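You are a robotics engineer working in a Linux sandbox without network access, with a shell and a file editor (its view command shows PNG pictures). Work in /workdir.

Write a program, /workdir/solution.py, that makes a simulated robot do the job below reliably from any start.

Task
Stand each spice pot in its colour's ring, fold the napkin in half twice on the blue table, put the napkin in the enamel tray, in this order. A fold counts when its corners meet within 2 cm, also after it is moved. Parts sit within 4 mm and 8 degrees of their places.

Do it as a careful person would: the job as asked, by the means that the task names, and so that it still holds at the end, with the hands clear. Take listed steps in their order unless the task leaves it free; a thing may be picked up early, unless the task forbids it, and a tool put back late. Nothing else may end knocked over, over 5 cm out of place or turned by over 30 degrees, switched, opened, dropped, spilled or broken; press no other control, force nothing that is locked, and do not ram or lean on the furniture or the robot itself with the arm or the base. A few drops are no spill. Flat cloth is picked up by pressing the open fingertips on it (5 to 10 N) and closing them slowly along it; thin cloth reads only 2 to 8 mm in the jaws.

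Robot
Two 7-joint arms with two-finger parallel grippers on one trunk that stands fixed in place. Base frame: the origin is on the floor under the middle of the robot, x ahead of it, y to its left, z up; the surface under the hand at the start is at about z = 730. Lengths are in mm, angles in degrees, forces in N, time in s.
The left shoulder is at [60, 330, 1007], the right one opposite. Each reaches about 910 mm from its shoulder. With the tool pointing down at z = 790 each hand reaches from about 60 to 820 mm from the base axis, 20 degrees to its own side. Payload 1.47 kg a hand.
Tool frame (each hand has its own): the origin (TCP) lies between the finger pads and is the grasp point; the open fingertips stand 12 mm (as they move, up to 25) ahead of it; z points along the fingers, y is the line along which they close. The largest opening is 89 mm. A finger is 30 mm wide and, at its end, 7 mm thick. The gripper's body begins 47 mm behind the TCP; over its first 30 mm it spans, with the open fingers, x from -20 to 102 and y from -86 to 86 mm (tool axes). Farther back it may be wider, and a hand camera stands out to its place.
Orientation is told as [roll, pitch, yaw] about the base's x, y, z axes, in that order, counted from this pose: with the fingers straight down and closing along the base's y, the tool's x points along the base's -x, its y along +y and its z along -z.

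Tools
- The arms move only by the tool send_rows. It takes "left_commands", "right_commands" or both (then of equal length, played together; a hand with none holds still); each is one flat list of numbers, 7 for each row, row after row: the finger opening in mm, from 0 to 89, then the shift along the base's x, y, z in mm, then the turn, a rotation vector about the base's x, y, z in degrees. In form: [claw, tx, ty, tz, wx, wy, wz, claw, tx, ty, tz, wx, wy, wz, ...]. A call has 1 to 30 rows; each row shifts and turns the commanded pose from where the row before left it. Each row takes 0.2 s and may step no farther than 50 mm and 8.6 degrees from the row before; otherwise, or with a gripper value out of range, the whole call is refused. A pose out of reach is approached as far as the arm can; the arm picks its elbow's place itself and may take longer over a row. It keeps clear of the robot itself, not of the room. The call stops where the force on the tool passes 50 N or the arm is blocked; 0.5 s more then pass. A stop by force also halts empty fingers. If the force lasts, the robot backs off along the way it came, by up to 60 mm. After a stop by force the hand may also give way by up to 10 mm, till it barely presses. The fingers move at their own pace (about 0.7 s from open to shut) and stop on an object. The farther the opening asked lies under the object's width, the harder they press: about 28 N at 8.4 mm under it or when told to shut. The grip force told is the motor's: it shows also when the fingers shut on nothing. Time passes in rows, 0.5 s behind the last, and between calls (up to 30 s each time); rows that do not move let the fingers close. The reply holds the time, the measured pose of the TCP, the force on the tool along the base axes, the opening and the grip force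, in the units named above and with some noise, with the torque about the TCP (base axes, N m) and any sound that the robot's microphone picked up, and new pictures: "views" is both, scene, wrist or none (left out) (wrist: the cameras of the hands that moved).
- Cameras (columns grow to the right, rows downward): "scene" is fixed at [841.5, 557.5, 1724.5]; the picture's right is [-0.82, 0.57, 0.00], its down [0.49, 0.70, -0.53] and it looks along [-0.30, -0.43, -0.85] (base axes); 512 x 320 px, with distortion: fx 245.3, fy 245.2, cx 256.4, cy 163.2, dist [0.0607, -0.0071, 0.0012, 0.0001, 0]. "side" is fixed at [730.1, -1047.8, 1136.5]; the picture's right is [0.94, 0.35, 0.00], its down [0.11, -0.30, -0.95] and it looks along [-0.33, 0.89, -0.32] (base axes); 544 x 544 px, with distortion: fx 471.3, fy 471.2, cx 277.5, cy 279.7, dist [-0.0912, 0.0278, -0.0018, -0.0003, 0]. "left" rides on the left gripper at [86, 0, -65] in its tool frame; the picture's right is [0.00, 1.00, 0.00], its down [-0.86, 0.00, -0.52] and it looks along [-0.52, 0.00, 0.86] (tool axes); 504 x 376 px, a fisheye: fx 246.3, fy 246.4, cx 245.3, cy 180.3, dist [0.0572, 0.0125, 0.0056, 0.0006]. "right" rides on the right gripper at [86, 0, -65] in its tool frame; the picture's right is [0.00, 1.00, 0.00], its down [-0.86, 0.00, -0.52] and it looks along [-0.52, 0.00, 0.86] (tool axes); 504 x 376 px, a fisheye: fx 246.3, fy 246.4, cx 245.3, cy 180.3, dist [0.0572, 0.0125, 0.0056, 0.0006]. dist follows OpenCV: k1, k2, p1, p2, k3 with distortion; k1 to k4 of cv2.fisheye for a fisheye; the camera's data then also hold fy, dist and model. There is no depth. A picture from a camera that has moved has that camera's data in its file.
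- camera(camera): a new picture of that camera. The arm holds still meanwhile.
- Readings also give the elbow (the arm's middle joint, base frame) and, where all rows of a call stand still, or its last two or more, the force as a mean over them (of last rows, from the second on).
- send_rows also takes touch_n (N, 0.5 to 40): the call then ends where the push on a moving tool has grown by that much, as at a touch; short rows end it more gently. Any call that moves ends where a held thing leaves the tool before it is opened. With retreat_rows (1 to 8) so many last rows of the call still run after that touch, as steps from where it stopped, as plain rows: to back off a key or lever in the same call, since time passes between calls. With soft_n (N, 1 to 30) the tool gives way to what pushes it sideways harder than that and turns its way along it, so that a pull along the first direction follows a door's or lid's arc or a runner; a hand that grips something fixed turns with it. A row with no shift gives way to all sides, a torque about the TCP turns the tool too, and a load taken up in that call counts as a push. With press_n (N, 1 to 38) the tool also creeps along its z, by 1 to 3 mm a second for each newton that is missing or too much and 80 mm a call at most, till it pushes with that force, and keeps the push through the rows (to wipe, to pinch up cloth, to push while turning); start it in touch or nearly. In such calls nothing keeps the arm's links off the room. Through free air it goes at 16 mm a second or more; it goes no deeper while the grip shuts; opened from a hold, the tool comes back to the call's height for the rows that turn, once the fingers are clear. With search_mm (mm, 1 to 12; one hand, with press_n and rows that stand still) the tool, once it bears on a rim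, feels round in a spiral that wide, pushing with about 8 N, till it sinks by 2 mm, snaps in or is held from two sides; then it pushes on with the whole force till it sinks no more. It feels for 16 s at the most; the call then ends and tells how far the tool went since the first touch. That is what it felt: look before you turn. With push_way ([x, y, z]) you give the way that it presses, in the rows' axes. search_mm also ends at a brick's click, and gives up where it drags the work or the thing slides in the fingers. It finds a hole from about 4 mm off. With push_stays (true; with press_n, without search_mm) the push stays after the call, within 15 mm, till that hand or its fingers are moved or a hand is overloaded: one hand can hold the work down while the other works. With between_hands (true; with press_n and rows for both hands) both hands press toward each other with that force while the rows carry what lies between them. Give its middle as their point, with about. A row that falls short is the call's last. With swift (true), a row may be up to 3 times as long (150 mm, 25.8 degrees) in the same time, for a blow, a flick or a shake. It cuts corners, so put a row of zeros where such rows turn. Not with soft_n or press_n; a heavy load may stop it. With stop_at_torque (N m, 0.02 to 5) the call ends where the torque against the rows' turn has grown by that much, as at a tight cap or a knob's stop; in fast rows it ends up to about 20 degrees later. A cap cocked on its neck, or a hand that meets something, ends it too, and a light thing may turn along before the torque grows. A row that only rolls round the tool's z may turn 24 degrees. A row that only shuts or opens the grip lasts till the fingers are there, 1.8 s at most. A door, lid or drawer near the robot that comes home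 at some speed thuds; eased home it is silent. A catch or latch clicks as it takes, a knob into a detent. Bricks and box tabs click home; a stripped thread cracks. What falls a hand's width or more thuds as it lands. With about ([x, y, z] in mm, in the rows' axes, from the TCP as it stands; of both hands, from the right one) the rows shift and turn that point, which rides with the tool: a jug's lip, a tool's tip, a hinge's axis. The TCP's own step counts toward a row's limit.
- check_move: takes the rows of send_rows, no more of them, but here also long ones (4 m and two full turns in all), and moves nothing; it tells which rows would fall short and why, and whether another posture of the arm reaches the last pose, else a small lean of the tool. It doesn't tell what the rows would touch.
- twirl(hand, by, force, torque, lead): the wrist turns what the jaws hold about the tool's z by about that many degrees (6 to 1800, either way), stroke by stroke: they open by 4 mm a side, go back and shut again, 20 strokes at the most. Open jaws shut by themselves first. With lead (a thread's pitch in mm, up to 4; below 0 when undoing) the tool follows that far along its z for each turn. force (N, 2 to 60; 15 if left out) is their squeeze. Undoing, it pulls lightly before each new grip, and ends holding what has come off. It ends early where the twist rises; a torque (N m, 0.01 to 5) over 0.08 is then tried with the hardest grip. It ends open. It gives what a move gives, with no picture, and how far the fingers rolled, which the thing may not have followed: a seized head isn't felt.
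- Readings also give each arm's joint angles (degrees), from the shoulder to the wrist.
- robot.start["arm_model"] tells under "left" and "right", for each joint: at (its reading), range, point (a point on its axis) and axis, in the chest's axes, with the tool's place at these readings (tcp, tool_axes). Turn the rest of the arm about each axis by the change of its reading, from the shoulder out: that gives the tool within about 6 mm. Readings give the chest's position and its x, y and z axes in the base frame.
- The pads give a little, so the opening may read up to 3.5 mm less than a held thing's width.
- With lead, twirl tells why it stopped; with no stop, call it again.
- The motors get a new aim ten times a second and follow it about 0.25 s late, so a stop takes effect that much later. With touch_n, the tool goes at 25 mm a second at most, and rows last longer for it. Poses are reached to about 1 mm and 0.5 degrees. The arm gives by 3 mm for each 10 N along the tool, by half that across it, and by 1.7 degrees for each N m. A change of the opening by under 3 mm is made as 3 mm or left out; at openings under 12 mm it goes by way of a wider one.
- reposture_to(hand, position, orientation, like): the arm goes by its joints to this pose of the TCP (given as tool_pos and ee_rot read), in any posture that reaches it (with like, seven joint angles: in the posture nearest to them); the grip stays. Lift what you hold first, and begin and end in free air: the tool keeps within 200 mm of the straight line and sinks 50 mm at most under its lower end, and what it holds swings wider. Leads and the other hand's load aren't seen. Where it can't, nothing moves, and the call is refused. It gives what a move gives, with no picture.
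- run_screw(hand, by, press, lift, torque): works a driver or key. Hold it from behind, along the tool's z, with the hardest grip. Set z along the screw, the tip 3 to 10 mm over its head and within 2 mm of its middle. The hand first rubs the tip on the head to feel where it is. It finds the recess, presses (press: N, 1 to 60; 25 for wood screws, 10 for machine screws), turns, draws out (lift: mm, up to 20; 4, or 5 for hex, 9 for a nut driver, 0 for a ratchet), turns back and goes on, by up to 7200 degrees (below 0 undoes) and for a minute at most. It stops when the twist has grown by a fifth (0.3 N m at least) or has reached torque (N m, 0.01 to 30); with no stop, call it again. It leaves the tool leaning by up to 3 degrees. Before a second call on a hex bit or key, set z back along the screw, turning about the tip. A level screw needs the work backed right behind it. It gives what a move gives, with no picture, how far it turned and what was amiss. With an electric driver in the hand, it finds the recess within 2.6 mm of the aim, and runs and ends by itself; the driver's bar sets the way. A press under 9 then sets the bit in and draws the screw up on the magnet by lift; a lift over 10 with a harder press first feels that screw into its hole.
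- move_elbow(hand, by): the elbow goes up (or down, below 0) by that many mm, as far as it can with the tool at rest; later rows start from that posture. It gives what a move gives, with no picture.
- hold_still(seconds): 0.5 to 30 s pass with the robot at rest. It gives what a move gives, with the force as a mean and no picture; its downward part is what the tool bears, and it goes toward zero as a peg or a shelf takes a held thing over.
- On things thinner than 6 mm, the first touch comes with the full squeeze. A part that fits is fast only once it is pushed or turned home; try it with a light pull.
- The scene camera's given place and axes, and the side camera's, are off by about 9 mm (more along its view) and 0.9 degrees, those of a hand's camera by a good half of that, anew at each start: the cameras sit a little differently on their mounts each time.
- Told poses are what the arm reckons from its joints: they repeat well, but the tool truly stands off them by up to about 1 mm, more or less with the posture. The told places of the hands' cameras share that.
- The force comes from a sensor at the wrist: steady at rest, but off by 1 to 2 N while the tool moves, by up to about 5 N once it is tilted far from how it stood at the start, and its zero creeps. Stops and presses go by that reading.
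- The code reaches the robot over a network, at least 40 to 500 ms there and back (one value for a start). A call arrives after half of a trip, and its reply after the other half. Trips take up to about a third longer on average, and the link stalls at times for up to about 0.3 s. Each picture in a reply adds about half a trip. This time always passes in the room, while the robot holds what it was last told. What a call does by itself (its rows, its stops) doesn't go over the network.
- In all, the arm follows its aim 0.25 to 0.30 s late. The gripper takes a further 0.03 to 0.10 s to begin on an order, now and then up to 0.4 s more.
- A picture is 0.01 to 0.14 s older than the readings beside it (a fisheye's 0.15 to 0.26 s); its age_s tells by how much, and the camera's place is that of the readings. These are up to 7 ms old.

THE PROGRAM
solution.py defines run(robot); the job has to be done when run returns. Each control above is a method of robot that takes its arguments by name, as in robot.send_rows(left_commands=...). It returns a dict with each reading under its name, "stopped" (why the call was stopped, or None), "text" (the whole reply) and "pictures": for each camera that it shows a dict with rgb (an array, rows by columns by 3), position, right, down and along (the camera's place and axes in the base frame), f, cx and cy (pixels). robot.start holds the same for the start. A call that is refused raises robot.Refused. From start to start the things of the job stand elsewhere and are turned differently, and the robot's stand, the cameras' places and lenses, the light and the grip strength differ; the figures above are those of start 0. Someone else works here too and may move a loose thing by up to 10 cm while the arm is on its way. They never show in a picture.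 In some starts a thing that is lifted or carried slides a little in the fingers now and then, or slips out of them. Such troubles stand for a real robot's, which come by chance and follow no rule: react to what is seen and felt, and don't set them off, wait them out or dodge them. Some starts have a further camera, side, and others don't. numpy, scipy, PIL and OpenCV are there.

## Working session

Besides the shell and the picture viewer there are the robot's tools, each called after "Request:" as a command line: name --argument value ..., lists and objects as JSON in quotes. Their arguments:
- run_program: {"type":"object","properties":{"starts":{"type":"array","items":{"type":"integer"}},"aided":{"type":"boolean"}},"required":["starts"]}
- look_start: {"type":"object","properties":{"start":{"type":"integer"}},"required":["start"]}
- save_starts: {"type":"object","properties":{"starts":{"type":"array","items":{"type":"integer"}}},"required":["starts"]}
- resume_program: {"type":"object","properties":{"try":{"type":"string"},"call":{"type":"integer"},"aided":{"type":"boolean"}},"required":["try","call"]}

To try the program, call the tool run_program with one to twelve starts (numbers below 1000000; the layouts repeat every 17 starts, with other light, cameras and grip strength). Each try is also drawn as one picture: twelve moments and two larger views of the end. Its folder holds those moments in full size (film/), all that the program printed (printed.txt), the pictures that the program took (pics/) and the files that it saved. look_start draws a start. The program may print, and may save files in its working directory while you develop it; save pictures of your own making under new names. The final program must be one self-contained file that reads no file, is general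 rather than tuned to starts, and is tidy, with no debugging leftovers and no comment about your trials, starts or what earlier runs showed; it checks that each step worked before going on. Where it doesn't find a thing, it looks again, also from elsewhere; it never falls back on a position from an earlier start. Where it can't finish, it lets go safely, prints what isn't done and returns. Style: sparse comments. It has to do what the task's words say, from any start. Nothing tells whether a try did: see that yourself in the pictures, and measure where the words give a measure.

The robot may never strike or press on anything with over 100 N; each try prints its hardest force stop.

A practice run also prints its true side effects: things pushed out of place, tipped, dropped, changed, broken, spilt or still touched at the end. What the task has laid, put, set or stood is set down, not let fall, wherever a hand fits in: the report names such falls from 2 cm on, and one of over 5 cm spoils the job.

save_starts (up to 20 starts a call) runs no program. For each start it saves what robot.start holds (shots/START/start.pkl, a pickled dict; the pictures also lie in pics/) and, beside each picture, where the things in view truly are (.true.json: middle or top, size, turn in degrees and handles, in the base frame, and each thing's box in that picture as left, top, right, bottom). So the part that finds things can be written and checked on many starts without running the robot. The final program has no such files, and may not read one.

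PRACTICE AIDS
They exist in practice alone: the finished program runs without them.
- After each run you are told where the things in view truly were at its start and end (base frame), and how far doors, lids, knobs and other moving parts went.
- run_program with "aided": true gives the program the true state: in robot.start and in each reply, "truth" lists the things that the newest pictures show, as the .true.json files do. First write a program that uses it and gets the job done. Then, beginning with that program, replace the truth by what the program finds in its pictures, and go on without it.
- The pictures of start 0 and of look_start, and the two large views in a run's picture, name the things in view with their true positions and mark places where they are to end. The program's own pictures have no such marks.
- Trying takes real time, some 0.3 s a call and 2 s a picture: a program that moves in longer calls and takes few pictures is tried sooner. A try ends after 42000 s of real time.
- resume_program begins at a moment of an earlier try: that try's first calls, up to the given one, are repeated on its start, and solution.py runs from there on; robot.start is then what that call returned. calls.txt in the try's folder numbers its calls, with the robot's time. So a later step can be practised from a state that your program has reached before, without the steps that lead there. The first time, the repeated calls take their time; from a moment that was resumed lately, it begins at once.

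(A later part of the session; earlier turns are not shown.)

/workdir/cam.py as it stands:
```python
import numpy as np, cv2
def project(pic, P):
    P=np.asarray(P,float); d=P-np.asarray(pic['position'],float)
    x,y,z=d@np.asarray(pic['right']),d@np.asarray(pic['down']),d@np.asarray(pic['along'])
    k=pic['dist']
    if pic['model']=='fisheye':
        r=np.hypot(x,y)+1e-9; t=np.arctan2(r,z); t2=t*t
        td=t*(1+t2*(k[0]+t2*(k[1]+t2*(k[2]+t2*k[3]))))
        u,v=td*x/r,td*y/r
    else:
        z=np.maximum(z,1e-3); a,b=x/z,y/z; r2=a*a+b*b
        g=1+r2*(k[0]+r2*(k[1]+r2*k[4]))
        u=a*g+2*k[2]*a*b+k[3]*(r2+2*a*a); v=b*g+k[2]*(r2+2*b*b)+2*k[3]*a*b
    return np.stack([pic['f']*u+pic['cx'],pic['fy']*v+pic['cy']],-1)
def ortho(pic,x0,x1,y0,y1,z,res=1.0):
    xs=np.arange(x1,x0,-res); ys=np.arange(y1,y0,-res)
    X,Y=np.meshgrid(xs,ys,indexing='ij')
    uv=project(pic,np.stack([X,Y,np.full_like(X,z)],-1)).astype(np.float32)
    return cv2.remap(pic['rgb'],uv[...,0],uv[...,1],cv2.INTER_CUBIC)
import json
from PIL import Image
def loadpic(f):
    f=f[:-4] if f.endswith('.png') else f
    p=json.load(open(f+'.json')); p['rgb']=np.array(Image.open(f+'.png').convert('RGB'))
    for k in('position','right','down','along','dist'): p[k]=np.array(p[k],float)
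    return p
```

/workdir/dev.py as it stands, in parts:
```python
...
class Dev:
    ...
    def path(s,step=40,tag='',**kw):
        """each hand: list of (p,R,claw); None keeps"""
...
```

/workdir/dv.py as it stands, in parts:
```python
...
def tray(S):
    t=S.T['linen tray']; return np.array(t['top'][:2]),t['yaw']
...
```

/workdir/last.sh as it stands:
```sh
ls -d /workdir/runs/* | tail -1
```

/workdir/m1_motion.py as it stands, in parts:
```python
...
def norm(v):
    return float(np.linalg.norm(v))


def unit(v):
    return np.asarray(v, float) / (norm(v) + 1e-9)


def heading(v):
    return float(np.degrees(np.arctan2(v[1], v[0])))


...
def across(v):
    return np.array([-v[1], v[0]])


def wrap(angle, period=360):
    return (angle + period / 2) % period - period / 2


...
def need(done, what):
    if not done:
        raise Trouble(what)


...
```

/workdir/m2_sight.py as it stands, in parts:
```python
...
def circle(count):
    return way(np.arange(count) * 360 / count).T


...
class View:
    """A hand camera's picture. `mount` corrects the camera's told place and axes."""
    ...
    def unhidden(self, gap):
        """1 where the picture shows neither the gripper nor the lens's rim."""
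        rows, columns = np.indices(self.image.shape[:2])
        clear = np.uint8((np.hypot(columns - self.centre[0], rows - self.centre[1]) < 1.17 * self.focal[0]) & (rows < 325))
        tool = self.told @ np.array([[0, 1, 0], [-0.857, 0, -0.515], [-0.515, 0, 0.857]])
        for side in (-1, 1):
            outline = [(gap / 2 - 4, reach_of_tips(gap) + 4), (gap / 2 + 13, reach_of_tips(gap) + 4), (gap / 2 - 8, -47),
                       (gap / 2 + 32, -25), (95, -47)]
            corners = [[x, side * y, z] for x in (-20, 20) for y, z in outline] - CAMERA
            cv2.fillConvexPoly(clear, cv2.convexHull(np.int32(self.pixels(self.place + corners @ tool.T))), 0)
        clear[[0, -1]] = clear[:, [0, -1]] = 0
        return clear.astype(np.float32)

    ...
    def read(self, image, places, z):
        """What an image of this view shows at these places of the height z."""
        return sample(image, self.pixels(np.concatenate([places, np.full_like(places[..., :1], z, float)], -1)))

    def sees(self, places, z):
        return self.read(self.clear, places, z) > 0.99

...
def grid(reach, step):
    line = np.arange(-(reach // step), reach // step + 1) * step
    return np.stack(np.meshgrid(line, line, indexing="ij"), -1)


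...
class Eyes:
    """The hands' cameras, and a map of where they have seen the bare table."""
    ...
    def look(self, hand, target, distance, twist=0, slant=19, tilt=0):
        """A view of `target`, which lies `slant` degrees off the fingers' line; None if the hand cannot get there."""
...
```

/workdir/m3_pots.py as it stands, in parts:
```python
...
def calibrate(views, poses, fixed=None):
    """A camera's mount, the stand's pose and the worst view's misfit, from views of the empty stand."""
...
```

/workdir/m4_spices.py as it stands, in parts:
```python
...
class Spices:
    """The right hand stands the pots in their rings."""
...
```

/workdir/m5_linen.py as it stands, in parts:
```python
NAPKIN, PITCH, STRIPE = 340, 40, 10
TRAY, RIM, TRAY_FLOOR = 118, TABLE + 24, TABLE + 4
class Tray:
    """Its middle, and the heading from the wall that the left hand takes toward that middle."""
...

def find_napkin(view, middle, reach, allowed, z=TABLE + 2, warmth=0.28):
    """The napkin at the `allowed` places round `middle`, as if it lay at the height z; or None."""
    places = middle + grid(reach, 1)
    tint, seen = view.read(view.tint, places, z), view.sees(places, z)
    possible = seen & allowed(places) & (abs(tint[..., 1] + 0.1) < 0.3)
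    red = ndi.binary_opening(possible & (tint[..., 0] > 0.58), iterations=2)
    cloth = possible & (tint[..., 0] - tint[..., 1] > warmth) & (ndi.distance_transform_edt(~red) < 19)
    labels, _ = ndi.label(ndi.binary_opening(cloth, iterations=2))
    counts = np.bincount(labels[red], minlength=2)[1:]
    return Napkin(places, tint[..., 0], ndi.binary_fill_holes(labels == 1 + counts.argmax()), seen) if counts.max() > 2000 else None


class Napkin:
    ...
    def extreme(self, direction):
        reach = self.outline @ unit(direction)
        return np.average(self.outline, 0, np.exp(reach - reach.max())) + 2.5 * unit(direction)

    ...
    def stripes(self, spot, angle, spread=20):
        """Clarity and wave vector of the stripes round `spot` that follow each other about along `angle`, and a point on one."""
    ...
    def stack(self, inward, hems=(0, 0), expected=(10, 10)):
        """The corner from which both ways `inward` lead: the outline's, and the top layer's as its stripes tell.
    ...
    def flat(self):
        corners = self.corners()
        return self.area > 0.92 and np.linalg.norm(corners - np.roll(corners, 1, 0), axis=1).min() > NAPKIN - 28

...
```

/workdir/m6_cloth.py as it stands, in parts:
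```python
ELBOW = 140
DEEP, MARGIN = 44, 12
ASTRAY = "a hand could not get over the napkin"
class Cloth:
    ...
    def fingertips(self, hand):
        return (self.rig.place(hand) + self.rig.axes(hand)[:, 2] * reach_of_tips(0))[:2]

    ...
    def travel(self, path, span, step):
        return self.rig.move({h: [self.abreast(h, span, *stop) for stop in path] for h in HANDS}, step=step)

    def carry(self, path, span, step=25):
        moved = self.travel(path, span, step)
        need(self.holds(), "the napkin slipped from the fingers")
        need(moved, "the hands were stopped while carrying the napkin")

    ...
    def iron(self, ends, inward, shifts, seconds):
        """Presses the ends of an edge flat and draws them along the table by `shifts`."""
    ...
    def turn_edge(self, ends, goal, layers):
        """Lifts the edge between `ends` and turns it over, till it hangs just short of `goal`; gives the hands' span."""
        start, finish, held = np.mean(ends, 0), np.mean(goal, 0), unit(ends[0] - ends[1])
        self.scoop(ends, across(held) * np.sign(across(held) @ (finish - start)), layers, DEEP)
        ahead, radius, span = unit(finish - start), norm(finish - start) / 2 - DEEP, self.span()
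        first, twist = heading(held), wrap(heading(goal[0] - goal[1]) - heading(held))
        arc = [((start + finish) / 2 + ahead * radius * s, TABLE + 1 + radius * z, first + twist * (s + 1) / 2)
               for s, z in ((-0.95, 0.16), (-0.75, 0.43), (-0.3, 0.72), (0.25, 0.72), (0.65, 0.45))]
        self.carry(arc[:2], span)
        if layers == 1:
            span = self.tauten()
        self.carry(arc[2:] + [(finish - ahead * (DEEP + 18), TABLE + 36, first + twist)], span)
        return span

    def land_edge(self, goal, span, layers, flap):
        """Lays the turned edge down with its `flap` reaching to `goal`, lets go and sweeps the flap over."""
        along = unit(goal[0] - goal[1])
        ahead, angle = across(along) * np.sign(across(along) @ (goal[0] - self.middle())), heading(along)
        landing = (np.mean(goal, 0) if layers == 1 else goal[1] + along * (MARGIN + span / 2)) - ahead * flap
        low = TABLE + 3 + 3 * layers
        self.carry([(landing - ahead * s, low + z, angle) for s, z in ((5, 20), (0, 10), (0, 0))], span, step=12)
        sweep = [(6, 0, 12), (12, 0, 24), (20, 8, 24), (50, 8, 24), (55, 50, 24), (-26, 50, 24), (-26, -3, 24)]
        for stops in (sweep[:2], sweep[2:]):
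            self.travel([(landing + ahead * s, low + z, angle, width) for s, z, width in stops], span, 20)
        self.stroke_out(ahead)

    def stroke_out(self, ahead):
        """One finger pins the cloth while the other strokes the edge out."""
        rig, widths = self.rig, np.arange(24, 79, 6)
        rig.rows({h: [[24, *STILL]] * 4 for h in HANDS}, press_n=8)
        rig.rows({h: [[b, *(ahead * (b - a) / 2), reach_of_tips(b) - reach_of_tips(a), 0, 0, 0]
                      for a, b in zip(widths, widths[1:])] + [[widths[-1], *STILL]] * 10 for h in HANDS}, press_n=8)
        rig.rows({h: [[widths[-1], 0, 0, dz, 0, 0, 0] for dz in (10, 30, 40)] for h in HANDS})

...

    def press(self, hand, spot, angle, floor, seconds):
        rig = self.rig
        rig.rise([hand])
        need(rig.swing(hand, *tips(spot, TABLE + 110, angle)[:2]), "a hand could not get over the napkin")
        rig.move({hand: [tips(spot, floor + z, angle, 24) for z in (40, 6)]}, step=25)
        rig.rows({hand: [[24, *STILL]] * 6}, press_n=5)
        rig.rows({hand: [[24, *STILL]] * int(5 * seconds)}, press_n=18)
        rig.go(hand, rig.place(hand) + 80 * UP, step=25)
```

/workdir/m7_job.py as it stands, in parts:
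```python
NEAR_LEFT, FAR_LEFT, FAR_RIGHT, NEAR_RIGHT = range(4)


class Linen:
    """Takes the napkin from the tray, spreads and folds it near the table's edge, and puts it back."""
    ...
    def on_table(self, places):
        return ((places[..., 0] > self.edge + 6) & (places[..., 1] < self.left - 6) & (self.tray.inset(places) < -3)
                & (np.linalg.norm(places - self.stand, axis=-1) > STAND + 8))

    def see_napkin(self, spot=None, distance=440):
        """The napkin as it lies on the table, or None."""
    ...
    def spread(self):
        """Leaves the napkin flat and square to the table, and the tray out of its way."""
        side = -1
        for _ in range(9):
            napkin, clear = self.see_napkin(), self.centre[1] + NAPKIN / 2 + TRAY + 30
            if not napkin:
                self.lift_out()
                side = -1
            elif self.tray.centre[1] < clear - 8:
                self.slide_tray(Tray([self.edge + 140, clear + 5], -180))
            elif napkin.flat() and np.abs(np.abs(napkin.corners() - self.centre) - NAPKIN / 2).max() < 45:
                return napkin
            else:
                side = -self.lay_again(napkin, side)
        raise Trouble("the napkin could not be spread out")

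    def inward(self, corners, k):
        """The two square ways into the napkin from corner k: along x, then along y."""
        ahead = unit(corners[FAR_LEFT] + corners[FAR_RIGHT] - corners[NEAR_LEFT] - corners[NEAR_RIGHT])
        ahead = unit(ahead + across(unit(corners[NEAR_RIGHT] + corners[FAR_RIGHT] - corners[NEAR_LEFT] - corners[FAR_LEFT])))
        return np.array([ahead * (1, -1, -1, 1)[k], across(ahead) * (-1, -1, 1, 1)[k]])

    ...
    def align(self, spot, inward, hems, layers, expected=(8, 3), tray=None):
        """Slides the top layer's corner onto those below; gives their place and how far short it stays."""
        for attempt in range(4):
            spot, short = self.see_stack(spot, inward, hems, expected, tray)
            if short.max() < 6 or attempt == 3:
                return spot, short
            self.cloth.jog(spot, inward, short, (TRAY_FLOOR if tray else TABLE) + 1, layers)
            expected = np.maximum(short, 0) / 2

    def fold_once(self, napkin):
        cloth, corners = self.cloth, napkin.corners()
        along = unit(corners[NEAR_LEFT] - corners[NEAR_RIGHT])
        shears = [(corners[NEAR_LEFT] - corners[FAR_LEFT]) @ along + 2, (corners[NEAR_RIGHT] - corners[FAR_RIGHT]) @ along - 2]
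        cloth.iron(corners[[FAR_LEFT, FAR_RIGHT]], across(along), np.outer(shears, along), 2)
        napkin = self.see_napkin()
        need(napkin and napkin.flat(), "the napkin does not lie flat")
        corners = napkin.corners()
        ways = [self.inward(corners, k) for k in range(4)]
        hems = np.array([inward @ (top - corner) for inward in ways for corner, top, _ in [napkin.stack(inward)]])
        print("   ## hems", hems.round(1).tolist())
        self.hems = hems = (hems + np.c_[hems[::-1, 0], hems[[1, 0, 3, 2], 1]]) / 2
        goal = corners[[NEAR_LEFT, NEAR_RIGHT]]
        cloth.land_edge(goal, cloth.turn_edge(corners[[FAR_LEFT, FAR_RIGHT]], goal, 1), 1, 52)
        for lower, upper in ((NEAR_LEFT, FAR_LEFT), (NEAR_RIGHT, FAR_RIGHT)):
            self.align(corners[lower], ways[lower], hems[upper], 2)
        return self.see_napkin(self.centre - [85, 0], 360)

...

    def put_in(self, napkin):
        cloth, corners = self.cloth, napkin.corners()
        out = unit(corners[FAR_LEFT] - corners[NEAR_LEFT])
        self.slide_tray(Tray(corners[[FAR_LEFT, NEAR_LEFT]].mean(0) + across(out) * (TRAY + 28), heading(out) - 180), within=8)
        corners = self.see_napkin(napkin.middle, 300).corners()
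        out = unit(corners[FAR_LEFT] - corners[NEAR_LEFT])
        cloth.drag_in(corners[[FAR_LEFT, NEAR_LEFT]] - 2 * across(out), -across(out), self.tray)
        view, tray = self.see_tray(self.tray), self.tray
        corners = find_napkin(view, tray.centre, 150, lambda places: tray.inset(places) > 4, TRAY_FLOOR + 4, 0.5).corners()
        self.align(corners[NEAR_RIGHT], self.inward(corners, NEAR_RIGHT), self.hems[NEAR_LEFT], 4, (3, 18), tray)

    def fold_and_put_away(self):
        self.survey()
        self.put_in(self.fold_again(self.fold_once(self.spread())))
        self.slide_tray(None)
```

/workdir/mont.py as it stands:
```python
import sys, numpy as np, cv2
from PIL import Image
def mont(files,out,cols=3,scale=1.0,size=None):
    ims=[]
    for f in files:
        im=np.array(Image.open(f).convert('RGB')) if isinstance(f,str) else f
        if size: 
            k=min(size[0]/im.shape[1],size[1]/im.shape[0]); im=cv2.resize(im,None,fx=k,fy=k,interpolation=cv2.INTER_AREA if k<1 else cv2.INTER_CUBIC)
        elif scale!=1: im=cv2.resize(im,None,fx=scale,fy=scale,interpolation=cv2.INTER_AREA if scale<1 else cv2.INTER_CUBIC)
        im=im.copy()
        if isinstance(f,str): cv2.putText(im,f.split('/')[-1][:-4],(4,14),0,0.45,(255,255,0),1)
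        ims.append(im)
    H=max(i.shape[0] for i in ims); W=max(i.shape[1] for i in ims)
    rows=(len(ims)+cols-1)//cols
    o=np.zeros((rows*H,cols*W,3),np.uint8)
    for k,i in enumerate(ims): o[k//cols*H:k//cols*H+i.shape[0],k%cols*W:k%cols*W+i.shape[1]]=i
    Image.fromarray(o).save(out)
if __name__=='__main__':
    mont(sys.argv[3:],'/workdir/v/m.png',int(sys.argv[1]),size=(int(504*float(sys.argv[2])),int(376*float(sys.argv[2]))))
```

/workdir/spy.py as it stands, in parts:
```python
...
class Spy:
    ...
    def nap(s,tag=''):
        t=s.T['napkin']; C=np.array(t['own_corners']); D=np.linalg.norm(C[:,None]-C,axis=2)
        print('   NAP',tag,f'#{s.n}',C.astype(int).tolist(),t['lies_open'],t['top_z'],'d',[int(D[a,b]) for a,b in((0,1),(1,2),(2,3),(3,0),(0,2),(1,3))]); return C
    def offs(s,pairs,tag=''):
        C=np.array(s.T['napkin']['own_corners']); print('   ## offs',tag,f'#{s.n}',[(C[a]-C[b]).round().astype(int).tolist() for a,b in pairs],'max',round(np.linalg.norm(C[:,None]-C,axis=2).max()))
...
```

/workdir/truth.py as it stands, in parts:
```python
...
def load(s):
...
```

Request:
resume_program --try "093_start4" --call 131 --aided true

```text
start 4: the program ran to its end; ended at 300 s after 30 calls; force stops 0; side effects: none; picture: runs/098_start4/film.png
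truly, at the start (base frame, mm): spice stand middle [520.0, -180.0, 743.0], turned -102.0 degrees; salt pot middle [390.0, -400.0, 758.0], turned -60.0 degrees; pepper pot middle [666.0, -608.0, 758.0], turned 136.0 degrees; chilli pot middle [706.0, -662.0, 758.0], turned -178.0 degrees; turmeric pot middle [277.0, -411.0, 758.0], turned 178.0 degrees; coriander pot middle [477.0, -438.0, 758.0], turned -130.0 degrees; cumin pot middle [597.0, -519.0, 758.0], turned 158.0 degrees; ginger pot middle [571.0, -632.0, 758.0], turned -41.0 degrees; cloves pot middle [288.0, -592.0, 758.0], turned 51.0 degrees; napkin middle [491.0, 373.0, 749.0], its own corners [[404.0, 459.0, 735.0], [394.0, 251.0, 735.0], [563.0, 262.0, 735.0], [578.0, 482.0, 735.0]], 39% lying open; blue table top [640.0, -55.0, 730.0], turned -90.0 degrees; linen tray top [493.0, 372.0, 734.0], turned -86.0 degrees; yellow t-shirt middle [730.0, -47.0, 763.0], its own corners (two of the hem, then the upper outer ends) [[677.0, -126.0, 732.0], [657.0, 49.0, 735.0], [725.0, 20.0, 731.0], [733.0, -69.0, 731.0]], the middle of its top edge [747.0, 17.0, 732.0], 18% lying open; folded teal t-shirt middle [778.0, -362.0, 761.0], turned -89.0 degrees; folded teal t-shirt middle [789.0, -369.0, 740.0], turned -91.0 degrees; enamel tray middle [493.0, 372.0, 742.0], turned -86.0 degrees
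truly, at the end (base frame, mm): spice stand middle [520.0, -180.0, 743.0], turned -102.0 degrees; salt pot middle [390.0, -400.0, 758.0], turned -60.0 degrees; pepper pot middle [666.0, -608.0, 758.0], turned 136.0 degrees; chilli pot middle [706.0, -662.0, 758.0], turned -178.0 degrees; turmeric pot middle [277.0, -411.0, 758.0], turned 178.0 degrees; coriander pot middle [477.0, -438.0, 758.0], turned -130.0 degrees; cumin pot middle [597.0, -519.0, 758.0], turned 158.0 degrees; ginger pot middle [571.0, -632.0, 758.0], turned -41.0 degrees; cloves pot middle [288.0, -592.0, 758.0], turned 51.0 degrees; napkin middle [334.0, 96.0, 732.0], its own corners [[240.0, 269.0, 731.0], [261.0, 265.0, 743.0], [258.0, -68.0, 738.0], [251.0, -67.0, 731.0]], 52% lying open; blue table top [640.0, -55.0, 730.0], turned -90.0 degrees; linen tray top [345.0, 425.0, 734.0], turned 180.0 degrees; enamel tray middle [345.0, 425.0, 742.0], turned 180.0 degrees; yellow t-shirt middle [730.0, -47.0, 763.0], its own corners (two of the hem, then the upper outer ends) [[677.0, -126.0, 732.0], [657.0, 49.0, 735.0], [725.0, 20.0, 731.0], [733.0, -69.0, 731.0]], the middle of its top edge [747.0, 17.0, 732.0], 18% lying open
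truly, parts that move: door lever turns from 0 (shut) to 40 (open) degrees: -0 at the start, -0 to -0 on the way, -0 at the end
```

```bash
cd /workdir && grep -E "##|>|Err" $(./last.sh)/log.txt | cut -c1-190; python3 - <<'E'
import glob,subprocess
from PIL import Image
d=subprocess.check_output('./last.sh',shell=True).decode().strip()
fs=sorted(glob.glob(d+'/pics/*_left.png'),key=lambda f:int(f.split('/')[-1].split('_')[0]))[-6:]
W=Image.new('RGB',(3*504,2*376))
for i,f in enumerate(fs): W.paste(Image.open(f).convert('RGB'),(504*(i%3),376*(i//3)))
W.save('v/w.png')
E
```

```text
   ## hang [[247, 271, 731], [307, 268, 767], [313, -68, 769], [254, -68, 731]] [array([307.4, 257.1]), array([312.4, -57.2])]
   ## low [[246, 271, 731], [297, 269, 736], [304, -68, 740], [256, -69, 731]] [array([297.3, 258.6]), array([303.2, -56.5])]
   ## sweep [[245, 271, 731], [275, 266, 751], [280, -64, 753], [256, -69, 731]] [array([285.1, 258.9]), array([290.6, -57.2])]
   ## sweep [[245, 271, 731], [272, 266, 750], [264, -68, 736], [256, -69, 731]] [array([247.3, 257.5]), array([252.9, -56.8])]
   ## sweep [[245, 271, 731], [272, 266, 750], [266, -68, 741], [256, -69, 731]] [array([322.7, 259.1]), array([328.6, -56.1])]
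   ## done [[240, 269, 731], [261, 265, 743], [258, -68, 738], [251, -67, 731]] [array([296.4, 258.2]), array([301.4, -57.7])]
```

View /workdir/v/w.png

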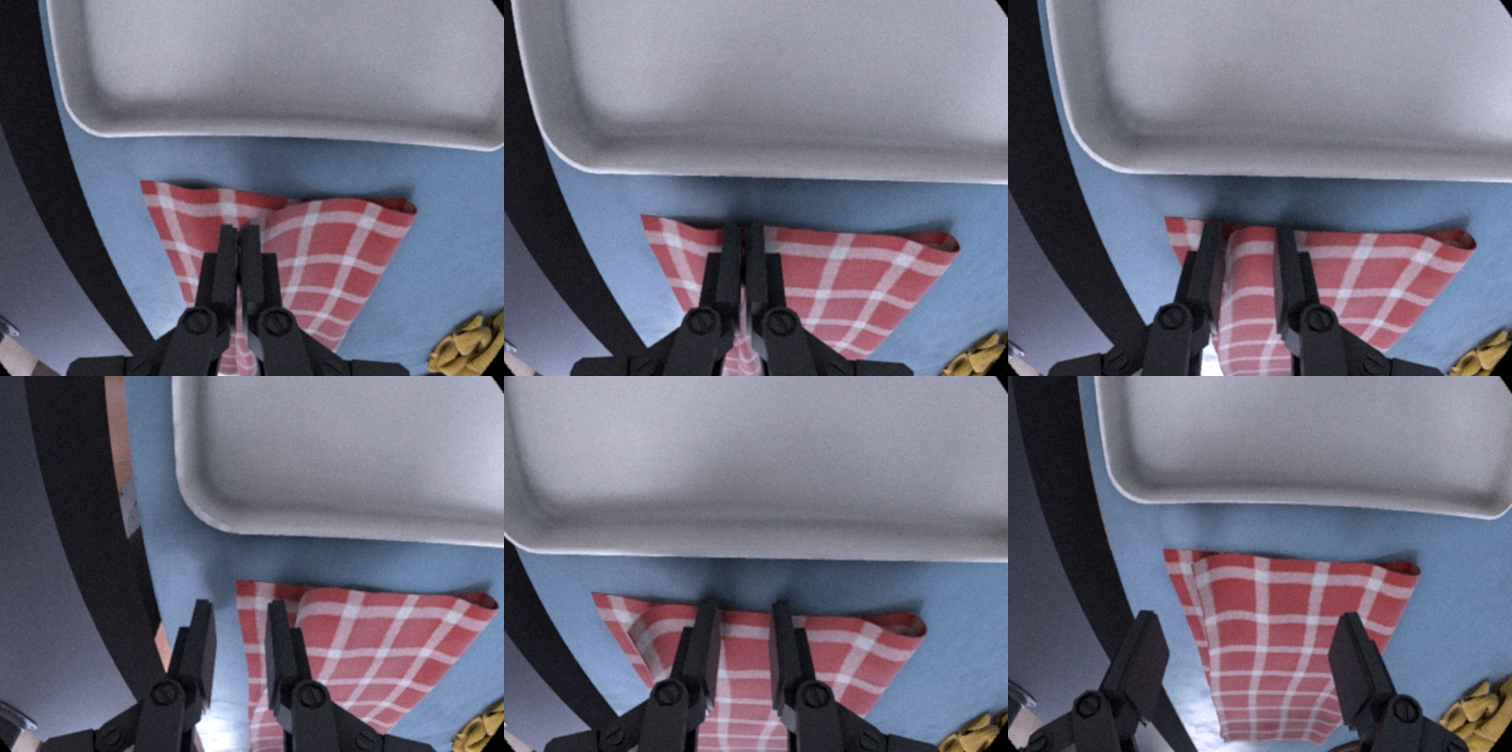

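```bash
cd /workdir && cat ds.py | head -40; cat > t18.py <<'E'
from ds import *
from cam import ortho
r=sys.argv[1]; fs=sorted(glob.glob(r+'/shot*.pkl')); ims=[]
M={'right':np.array([-1.4,3.4,-2.1,-0.2,-0.3,-0.1]),'left':np.array([2,-2.2,5.7,0.1,0,0])}
for f in fs:
    d=pickle.load(open(f,'rb'))
    for h,p in d['pics'].items():
        if h not in HANDS: continue
        C=np.array(d['truth']['napkin']['own_corners']); c=C[0 if h=='left' else 3]
        v=View(p,M[h],2); P=c[:2]+[80,-SIDE[h]*30]+grid(110,0.7)[::-1,::-1]
        im=np.uint8(v.read(v.image,P,734)).copy(); ims.append(im)
        for q in C:
            u=((P[0,0]-q[:2])/0.7).astype(int)[::-1]; cv2.circle(im,tuple(map(int,u)),2,(0,255,0),-1)
mont([ims[i] for i in (0,2,10,1,3,11)],'v/m.png',3)
E
python3 t18.py runs/098_start4
```

```text
from spy import *
import pickle
from mont import mont
def shots(pat='runs/076*'):
    for r in sorted(glob.glob(pat)):
        out=[]
        for f in sorted(glob.glob(r+'/shot*.pkl')):
            d=pickle.load(open(f,'rb'))
            for h,p in d['pics'].items():
                if h in HANDS: out.append((h,p,d['truth']))
        yield r.split('/')[-1],out
POTN=['salt','pepper','chilli','turmeric','coriander','cumin','ginger','cloves']
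import re
def mounts(name):
    L=[np.array(m.split(),float) for m in re.findall(r'## cal \d+ \[([^\]]*)\]',open(f'runs/{name}/log.txt').read())]
    return {'right':L[-2],'left':L[-1]}
def pshots(pat):
    for r in sorted(glob.glob(pat)):
        name=r.split('/')[-1]; M=mounts(name); log=open(r+'/log.txt').read().split('\n'); gaps={}; tcp={}; cur={'left':88.,'right':88.}; P={}
        for l in log:
            m=re.match(r'(\d+) ',l)
            if not m: continue
            for h,p,gp in re.findall(r'\|([lr]) \[([^\]]*)\].*?gap([\d.]+)',l): h={'l':'left','r':'right'}[h]; cur[h]=float(gp); P[h]=np.array(p.split(),float)
            gaps[int(m[1])]=dict(cur); tcp[int(m[1])]=dict(P)
        for f in sorted(glob.glob(r+'/shot*.pkl')):
            d=pickle.load(open(f,'rb'))
            for h,p in d['pics'].items():
                if h in HANDS: yield name,d['n'],h,(lambda p=p,h=h,n=d['n'],M=M,gaps=gaps:View(p,M[h],gaps[n][h])),gaps[d['n']][h],tcp[d['n']].get(h),d['truth']
CN=dict(zip(POTN,['white','black','red','yellow','green','blue','orange','purple']))
```

View /workdir/v/m.png

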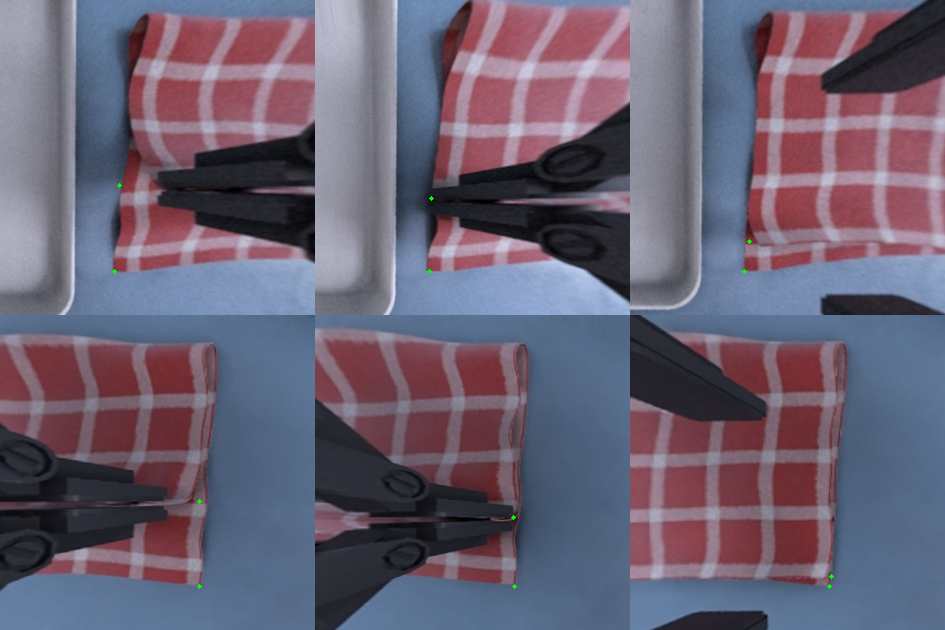

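```bash
cd /workdir && python3 - <<'E'
import re
s=open('m5_linen.py').read()
s=s.replace("if counts.max() > 2000 else None","if counts.max() > least else None")
s=s.replace("def find_napkin(view, middle, reach, allowed, z=TABLE + 2, warmth=0.28):","def find_napkin(view, middle, reach, allowed, z=TABLE + 2, warmth=0.28, least=2000):")
open('m5_linen.py','w').write(s)

s=open('m6_cloth.py').read()
a=s.index("    def land_edge("); b=s.index("    def stroke_out(")
s=s[:a]+'''    def land_edge(self, landing, angle, span, z):
        self.carry([(landing, z + 20, angle), (landing, z + 10, angle), (landing, z, angle)], span, step=12)

    def sweep_edge(self, ahead, span, z):
        """Lets go of a turned edge, sweeps its flap over and strokes it out."""
        middle, angle = self.middle(), heading(self.fingertips("left") - self.fingertips("right"))
        sweep = [(6, 0, 12), (12, 0, 24), (20, 8, 24), (50, 8, 24), (55, 50, 24), (-26, 50, 24), (-26, -3, 24)]
        for stops in (sweep[:2], sweep[2:]):
            self.travel([(middle + ahead * s, z + dz, angle, width) for s, dz, width in stops], span, 20)
        self.stroke_out(ahead)

'''+s[b:]
s=s.replace("(finish - ahead * (DEEP + 18), TABLE + 36, first + twist)","(finish - ahead * (FLAP + 8), TABLE + 36, first + twist)")
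s=s.replace("DEEP, MARGIN = 44, 12","DEEP, MARGIN, FLAP = 44, 12, 56")
s=s[:s.index("    def press(self")].rstrip()+"\n"
open('m6_cloth.py','w').write(s)

s=open('m7_job.py').read()
a=s.index("    def fold_once("); b=s.index("    def put_in(")
s=s[:a]+'''    def see_lag(self, hand, inward, hem, layers):
        """Beside a hand that holds an edge low: the corner ahead of it, and how far short of that the edge would fall."""
        view, tip = self.eyes.view(hand), self.cloth.fingertips(hand)
        below = find_napkin(view, tip - 45 * inward[0], 60, lambda p: self.on_table(p) & ((tip - p) @ inward[0] > 10), least=500)
        above = find_napkin(view, tip + 45 * inward[0], 70, lambda p: (p - tip) @ inward[0] > 10, TABLE + 3 + 2 * layers, least=500)
        need(below and above, "the napkin does not lie as it should for its fold")
        corner = below.extreme(-inward.sum(0))
        clarity, _, stripe = above.stripes(tip + 36 * inward[0] + 12 * inward[1], heading(inward[0]), 10)
        flap = DEEP + wrap((stripe - tip) @ -inward[0] + hem - DEEP, PITCH)
        print("   ## lag", hand, corner, tip, round(flap, 1), round(clarity, 2))
        return corner, flap

    def fold(self, ends, goal, layers, hems):
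        """Lays the edge between `ends` on that between `goal`, by sight at the hands for which `hems` are given."""
        cloth, along, low = self.cloth, unit(goal[0] - goal[1]), TABLE + 3 + 3 * layers
        ahead = across(along) * np.sign(across(along) @ (goal[0] - ends[0]))
        span = cloth.turn_edge(ends, goal, layers)
        middle = goal.mean(0) if layers == 1 else goal[1] + along * (MARGIN + span / 2)
        cloth.land_edge(middle - ahead * FLAP, heading(along), span, low)
        aims = {}
        for hand, hem in hems.items():
            corner, flap = self.see_lag(hand, np.array([-ahead, -SIDE[hand] * along]), hem, layers)
            aims[hand] = corner - ahead * (flap - 2) - SIDE[hand] * along * MARGIN
        left = aims.get("left", aims["right"] + along * span)
        cloth.carry([(cloth.middle(), low + 4, heading(along))] + [((left + aims["right"]) / 2, low + z, heading(left - aims["right"])) for z in (4, 0)], span, 6)
        cloth.sweep_edge(ahead, span, low)

    def fold_once(self, napkin):
        cloth, corners = self.cloth, napkin.corners()
        along = unit(corners[NEAR_LEFT] - corners[NEAR_RIGHT])
        shears = [(corners[NEAR_LEFT] - corners[FAR_LEFT]) @ along + 2, (corners[NEAR_RIGHT] - corners[FAR_RIGHT]) @ along - 2]
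        cloth.iron(corners[[FAR_LEFT, FAR_RIGHT]], across(along), np.outer(shears, along), 2)
        napkin = self.see_napkin()
        need(napkin and napkin.flat(), "the napkin does not lie flat")
        corners, even = napkin.corners(), NAPKIN % PITCH / 2
        ways = [self.inward(corners, k) for k in range(4)]
        hems = np.array([inward @ (top - corner) for inward in ways for corner, top, _ in [napkin.stack(inward)]])
        self.hems = even + SIGNS * (SIGNS * (hems - even)).mean(0)
        print("   ## hems", hems.round(1).tolist(), self.hems[0])
        self.fold(corners[[FAR_LEFT, FAR_RIGHT]], corners[[NEAR_LEFT, NEAR_RIGHT]], 1,
                  {"left": self.hems[FAR_LEFT, 0], "right": self.hems[FAR_RIGHT, 0]})
        for lower, upper in ((NEAR_LEFT, FAR_LEFT), (NEAR_RIGHT, FAR_RIGHT)):
            self.align(corners[lower], ways[lower], self.hems[upper], 2, (3, 3))
        return self.see_napkin(self.centre - [85, 0], 360)

    def fold_again(self, napkin):
        corners = napkin.corners()
        out = across(unit(corners[NEAR_RIGHT] - corners[NEAR_LEFT]))
        start, finish = corners[NEAR_LEFT], corners[NEAR_RIGHT]
        self.fold(np.array([start + 166 * out, start]), np.array([finish + 166 * out, finish]), 2, {"right": self.hems[NEAR_LEFT, 1]})
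        self.align(finish, np.array([out, across(out)]), self.hems[NEAR_LEFT], 4, (3, 3))
        return self.see_napkin(self.centre - [85, 85], 300)

'''+s[b:]
s=s.replace("NEAR_LEFT, FAR_LEFT, FAR_RIGHT, NEAR_RIGHT = range(4)\n","NEAR_LEFT, FAR_LEFT, FAR_RIGHT, NEAR_RIGHT = range(4)\nSIGNS = np.array([[1, -1], [-1, -1], [-1, 1], [1, 1]])\n")
s=s.replace("return np.array([ahead * (1, -1, -1, 1)[k], across(ahead) * (-1, -1, 1, 1)[k]])","return np.array([ahead, across(ahead)]) * SIGNS[k][:, None]")
s=s.replace("self.centre[1] + NAPKIN / 2 + TRAY + 30","self.centre[1] + NAPKIN / 2 + TRAY + 45")
s=s.replace("if short.max() < 6 or attempt == 3:","if short.max() < 60 or attempt == 3:")
open('m7_job.py','w').write(s)
E
cat > t19.py <<'E'
from ds import *
fs=sorted(glob.glob('runs/098_start4/shot*.pkl'))
M={'right':np.array([-1.4,3.4,-2.1,-0.2,-0.3,-0.1]),'left':np.array([2,-2.2,5.7,0.1,0,0])}
class F: pass
L=Linen.__new__(Linen); L.edge=210; L.left=585; L.tray=Tray([345,425],-180); L.stand=np.array([520,-180]); L.eyes=F(); L.cloth=F()
S=[(h,p) for f in fs for h,p in pickle.load(open(f,'rb'))['pics'].items() if h in HANDS]
for (h,p),tip,hem in zip(S[2:4],[[297.3,258.6],[303.2,-56.5]],[5,5]):
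    L.eyes.view=lambda _:View(p,M[h],2); L.cloth.fingertips=lambda _:np.array(tip)
    L.see_lag(h,np.array([[1,0],[0,-SIDE[h]]],float),hem,1)
E
python3 t19.py
```

```text
Traceback (most recent call last):
  File "/workdir/t19.py", line 9, in <module>
    L.see_lag(h,np.array([[1,0],[0,-SIDE[h]]],float),hem,1)
    ~~~~~~~~~^^^^^^^^^^^^^^^^^^^^^^^^^^^^^^^^^^^^^^^^^^^^^^
  File "lib", line 1428, in see_lag
  File "lib", line 78, in need
spy.Trouble: the napkin does not lie as it should for its fold
```

```bash
cd /workdir && cat > t20.py <<'E'
from ds import *
fs=sorted(glob.glob('runs/098_start4/shot*.pkl'))
M={'right':np.array([-1.4,3.4,-2.1,-0.2,-0.3,-0.1]),'left':np.array([2,-2.2,5.7,0.1,0,0])}
S=[(h,p) for f in fs for h,p in pickle.load(open(f,'rb'))['pics'].items() if h in HANDS]; ims=[]
for (h,p),tip in zip(S[2:4],[[297.3,258.6],[303.2,-56.5]]):
    v=View(p,M[h],2); P=np.array(tip)+grid(110,0.7)[::-1,::-1]
    im=v.read(v.image,P,734); t=v.read(v.tint,P,734); s=v.sees(P,734)
    ims+=[np.uint8(im*(0.4+0.6*s[...,None])), np.uint8(np.dstack([t[...,0]>0.58,t[...,0]-t[...,1]>0.28,abs(t[...,1]+0.1)<0.3])*255)]
    print(t[60:120,200 if h=='left' else 110].round(2)[::10].tolist())
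mont(ims,'v/m.png',4)
E
python3 t20.py
```

```text
[[0.7400000095367432, -0.09000000357627869, -0.03999999910593033], [0.7200000286102295, -0.07999999821186066, -0.05000000074505806], [0.7099999785423279, -0.07999999821186066, -0.03999999910593033], [0.3400000035762787, -0.11999999731779099, 0.10999999940395355], [0.7400000095367432, -0.05999999865889549, -0.07000000029802322], [0.7300000190734863, -0.09000000357627869, -0.07000000029802322]]
[[0.44999998807907104, -0.10999999940395355, -0.009999999776482582], [0.38999998569488525, -0.11999999731779099, 0.009999999776482582], [0.38999998569488525, -0.11999999731779099, 0.009999999776482582], [0.3199999928474426, -0.11999999731779099, 0.03999999910593033], [0.23999999463558197, -0.12999999523162842, 0.07999999821186066], [0.5099999904632568, -0.11999999731779099, -0.07999999821186066]]
```

View /workdir/v/m.png

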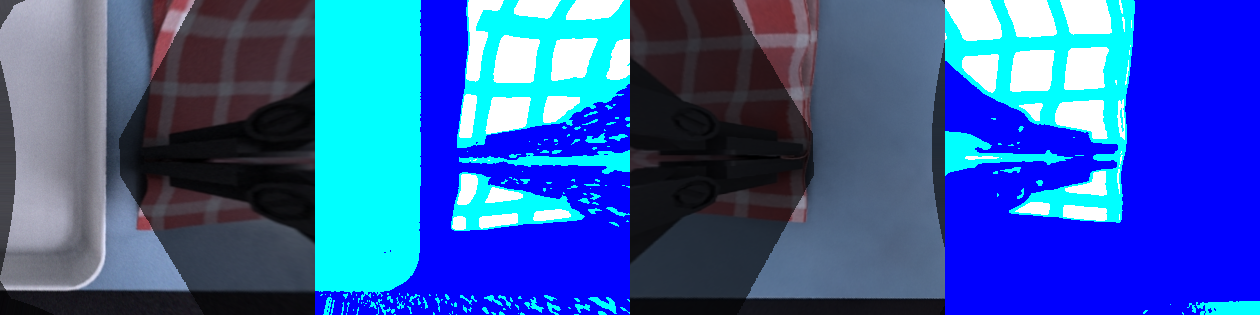

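```bash
cd /workdir && python3 - <<'E'
s=open('m2_sight.py').read()
s=s.replace('''        for side in (-1, 1):
            outline = [(gap''','''        for side in (-1, 1) * (gap > 10):
            outline = [(gap''')
s=s.replace('"""1 where the picture shows neither the gripper nor the lens\'s rim."""','"""1 where the picture shows neither the open gripper nor the lens\'s rim."""')
open('m2_sight.py','w').write(s)
E
python3 t19.py; cat > cloth_driver.py <<'E'
import sys,os,traceback; sys.path.insert(0,'/workdir')
from spy import *
def watch(S,L):
    see=L.see_napkin; st=L.see_tray
    def sn(*a,**k):
        r=see(*a,**k); C=S.nap()
        if r and r.area>0.6: print('   ## err',(r.corners()-C[[np.linalg.norm(C[:,:2]-q,axis=1).argmin() for q in r.corners()],:2]).round().astype(int).tolist())
        return r
    def s2(*a,**k):
        r=st(*a,**k); t=S.T['linen tray']; print('   ## trayerr',L.tray.centre-t['top'][:2],round(wrap(L.tray.angle-t['yaw']),1)); return r
    L.see_napkin=sn; L.see_tray=s2
    P=[(0,3),(1,3),(2,3)]; ss=L.see_stack; sl=L.see_lag
    def s3(spot,inward,*a,**k):
        r=ss(spot,inward,*a,**k); C=np.array(S.T['napkin']['own_corners'])
        print('   ## true',f'#{S.n}',{i:[*(inward@(c[:2]-r[0])).round().astype(int).tolist(),int(c[2]-730)] for i,c in enumerate(C) if norm(c[:2]-r[0])<120}); return r
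    def s4(hand,inward,*a,**k):
        r=sl(hand,inward,*a,**k); C=np.array(S.T['napkin']['own_corners'])
        print('   ## ltrue',f'#{S.n}',{i:[*(inward@(c[:2]-r[0])).round().astype(int).tolist(),int(c[2]-730)] for i,c in enumerate(C) if norm(c[:2]-r[0])<120}); return r
    L.see_stack=s3; L.see_lag=s4
    def after(name,pairs):
        f=getattr(L,name)
        def g(*a,**k):
            r=f(*a,**k)
            if name=='put_in': L.look(L.tray.centre,300)
            S.offs(pairs,name); return r
        setattr(L,name,g)
    after('fold_once',[(1,0),(2,3)]); after('fold_again',P); after('put_in',P)
def run(robot):
    S=Spy(robot); g=Rig(S); e=Eyes(g); sp=Spices(g,e)
    try:
        sp.calibrate()
        L=Linen(g,e,sp.stand); watch(S,L); t=S.T['blue table']['top']; print('   ## true edges',t[0]-430,t[1]+640)
        L.fold_and_put_away(); S.offs([(0,3),(1,3),(2,3)],'home')
    except Exception: print('   ## Error',traceback.format_exc())
E
cp cloth_driver.py solution.py
```

```text
   ## lag left [244.9 272. ] [297.3 258.6] 36.9 0.33
   ## lag right [256.8 -68.9] [303.2 -56.5] 41.4 0.34
```

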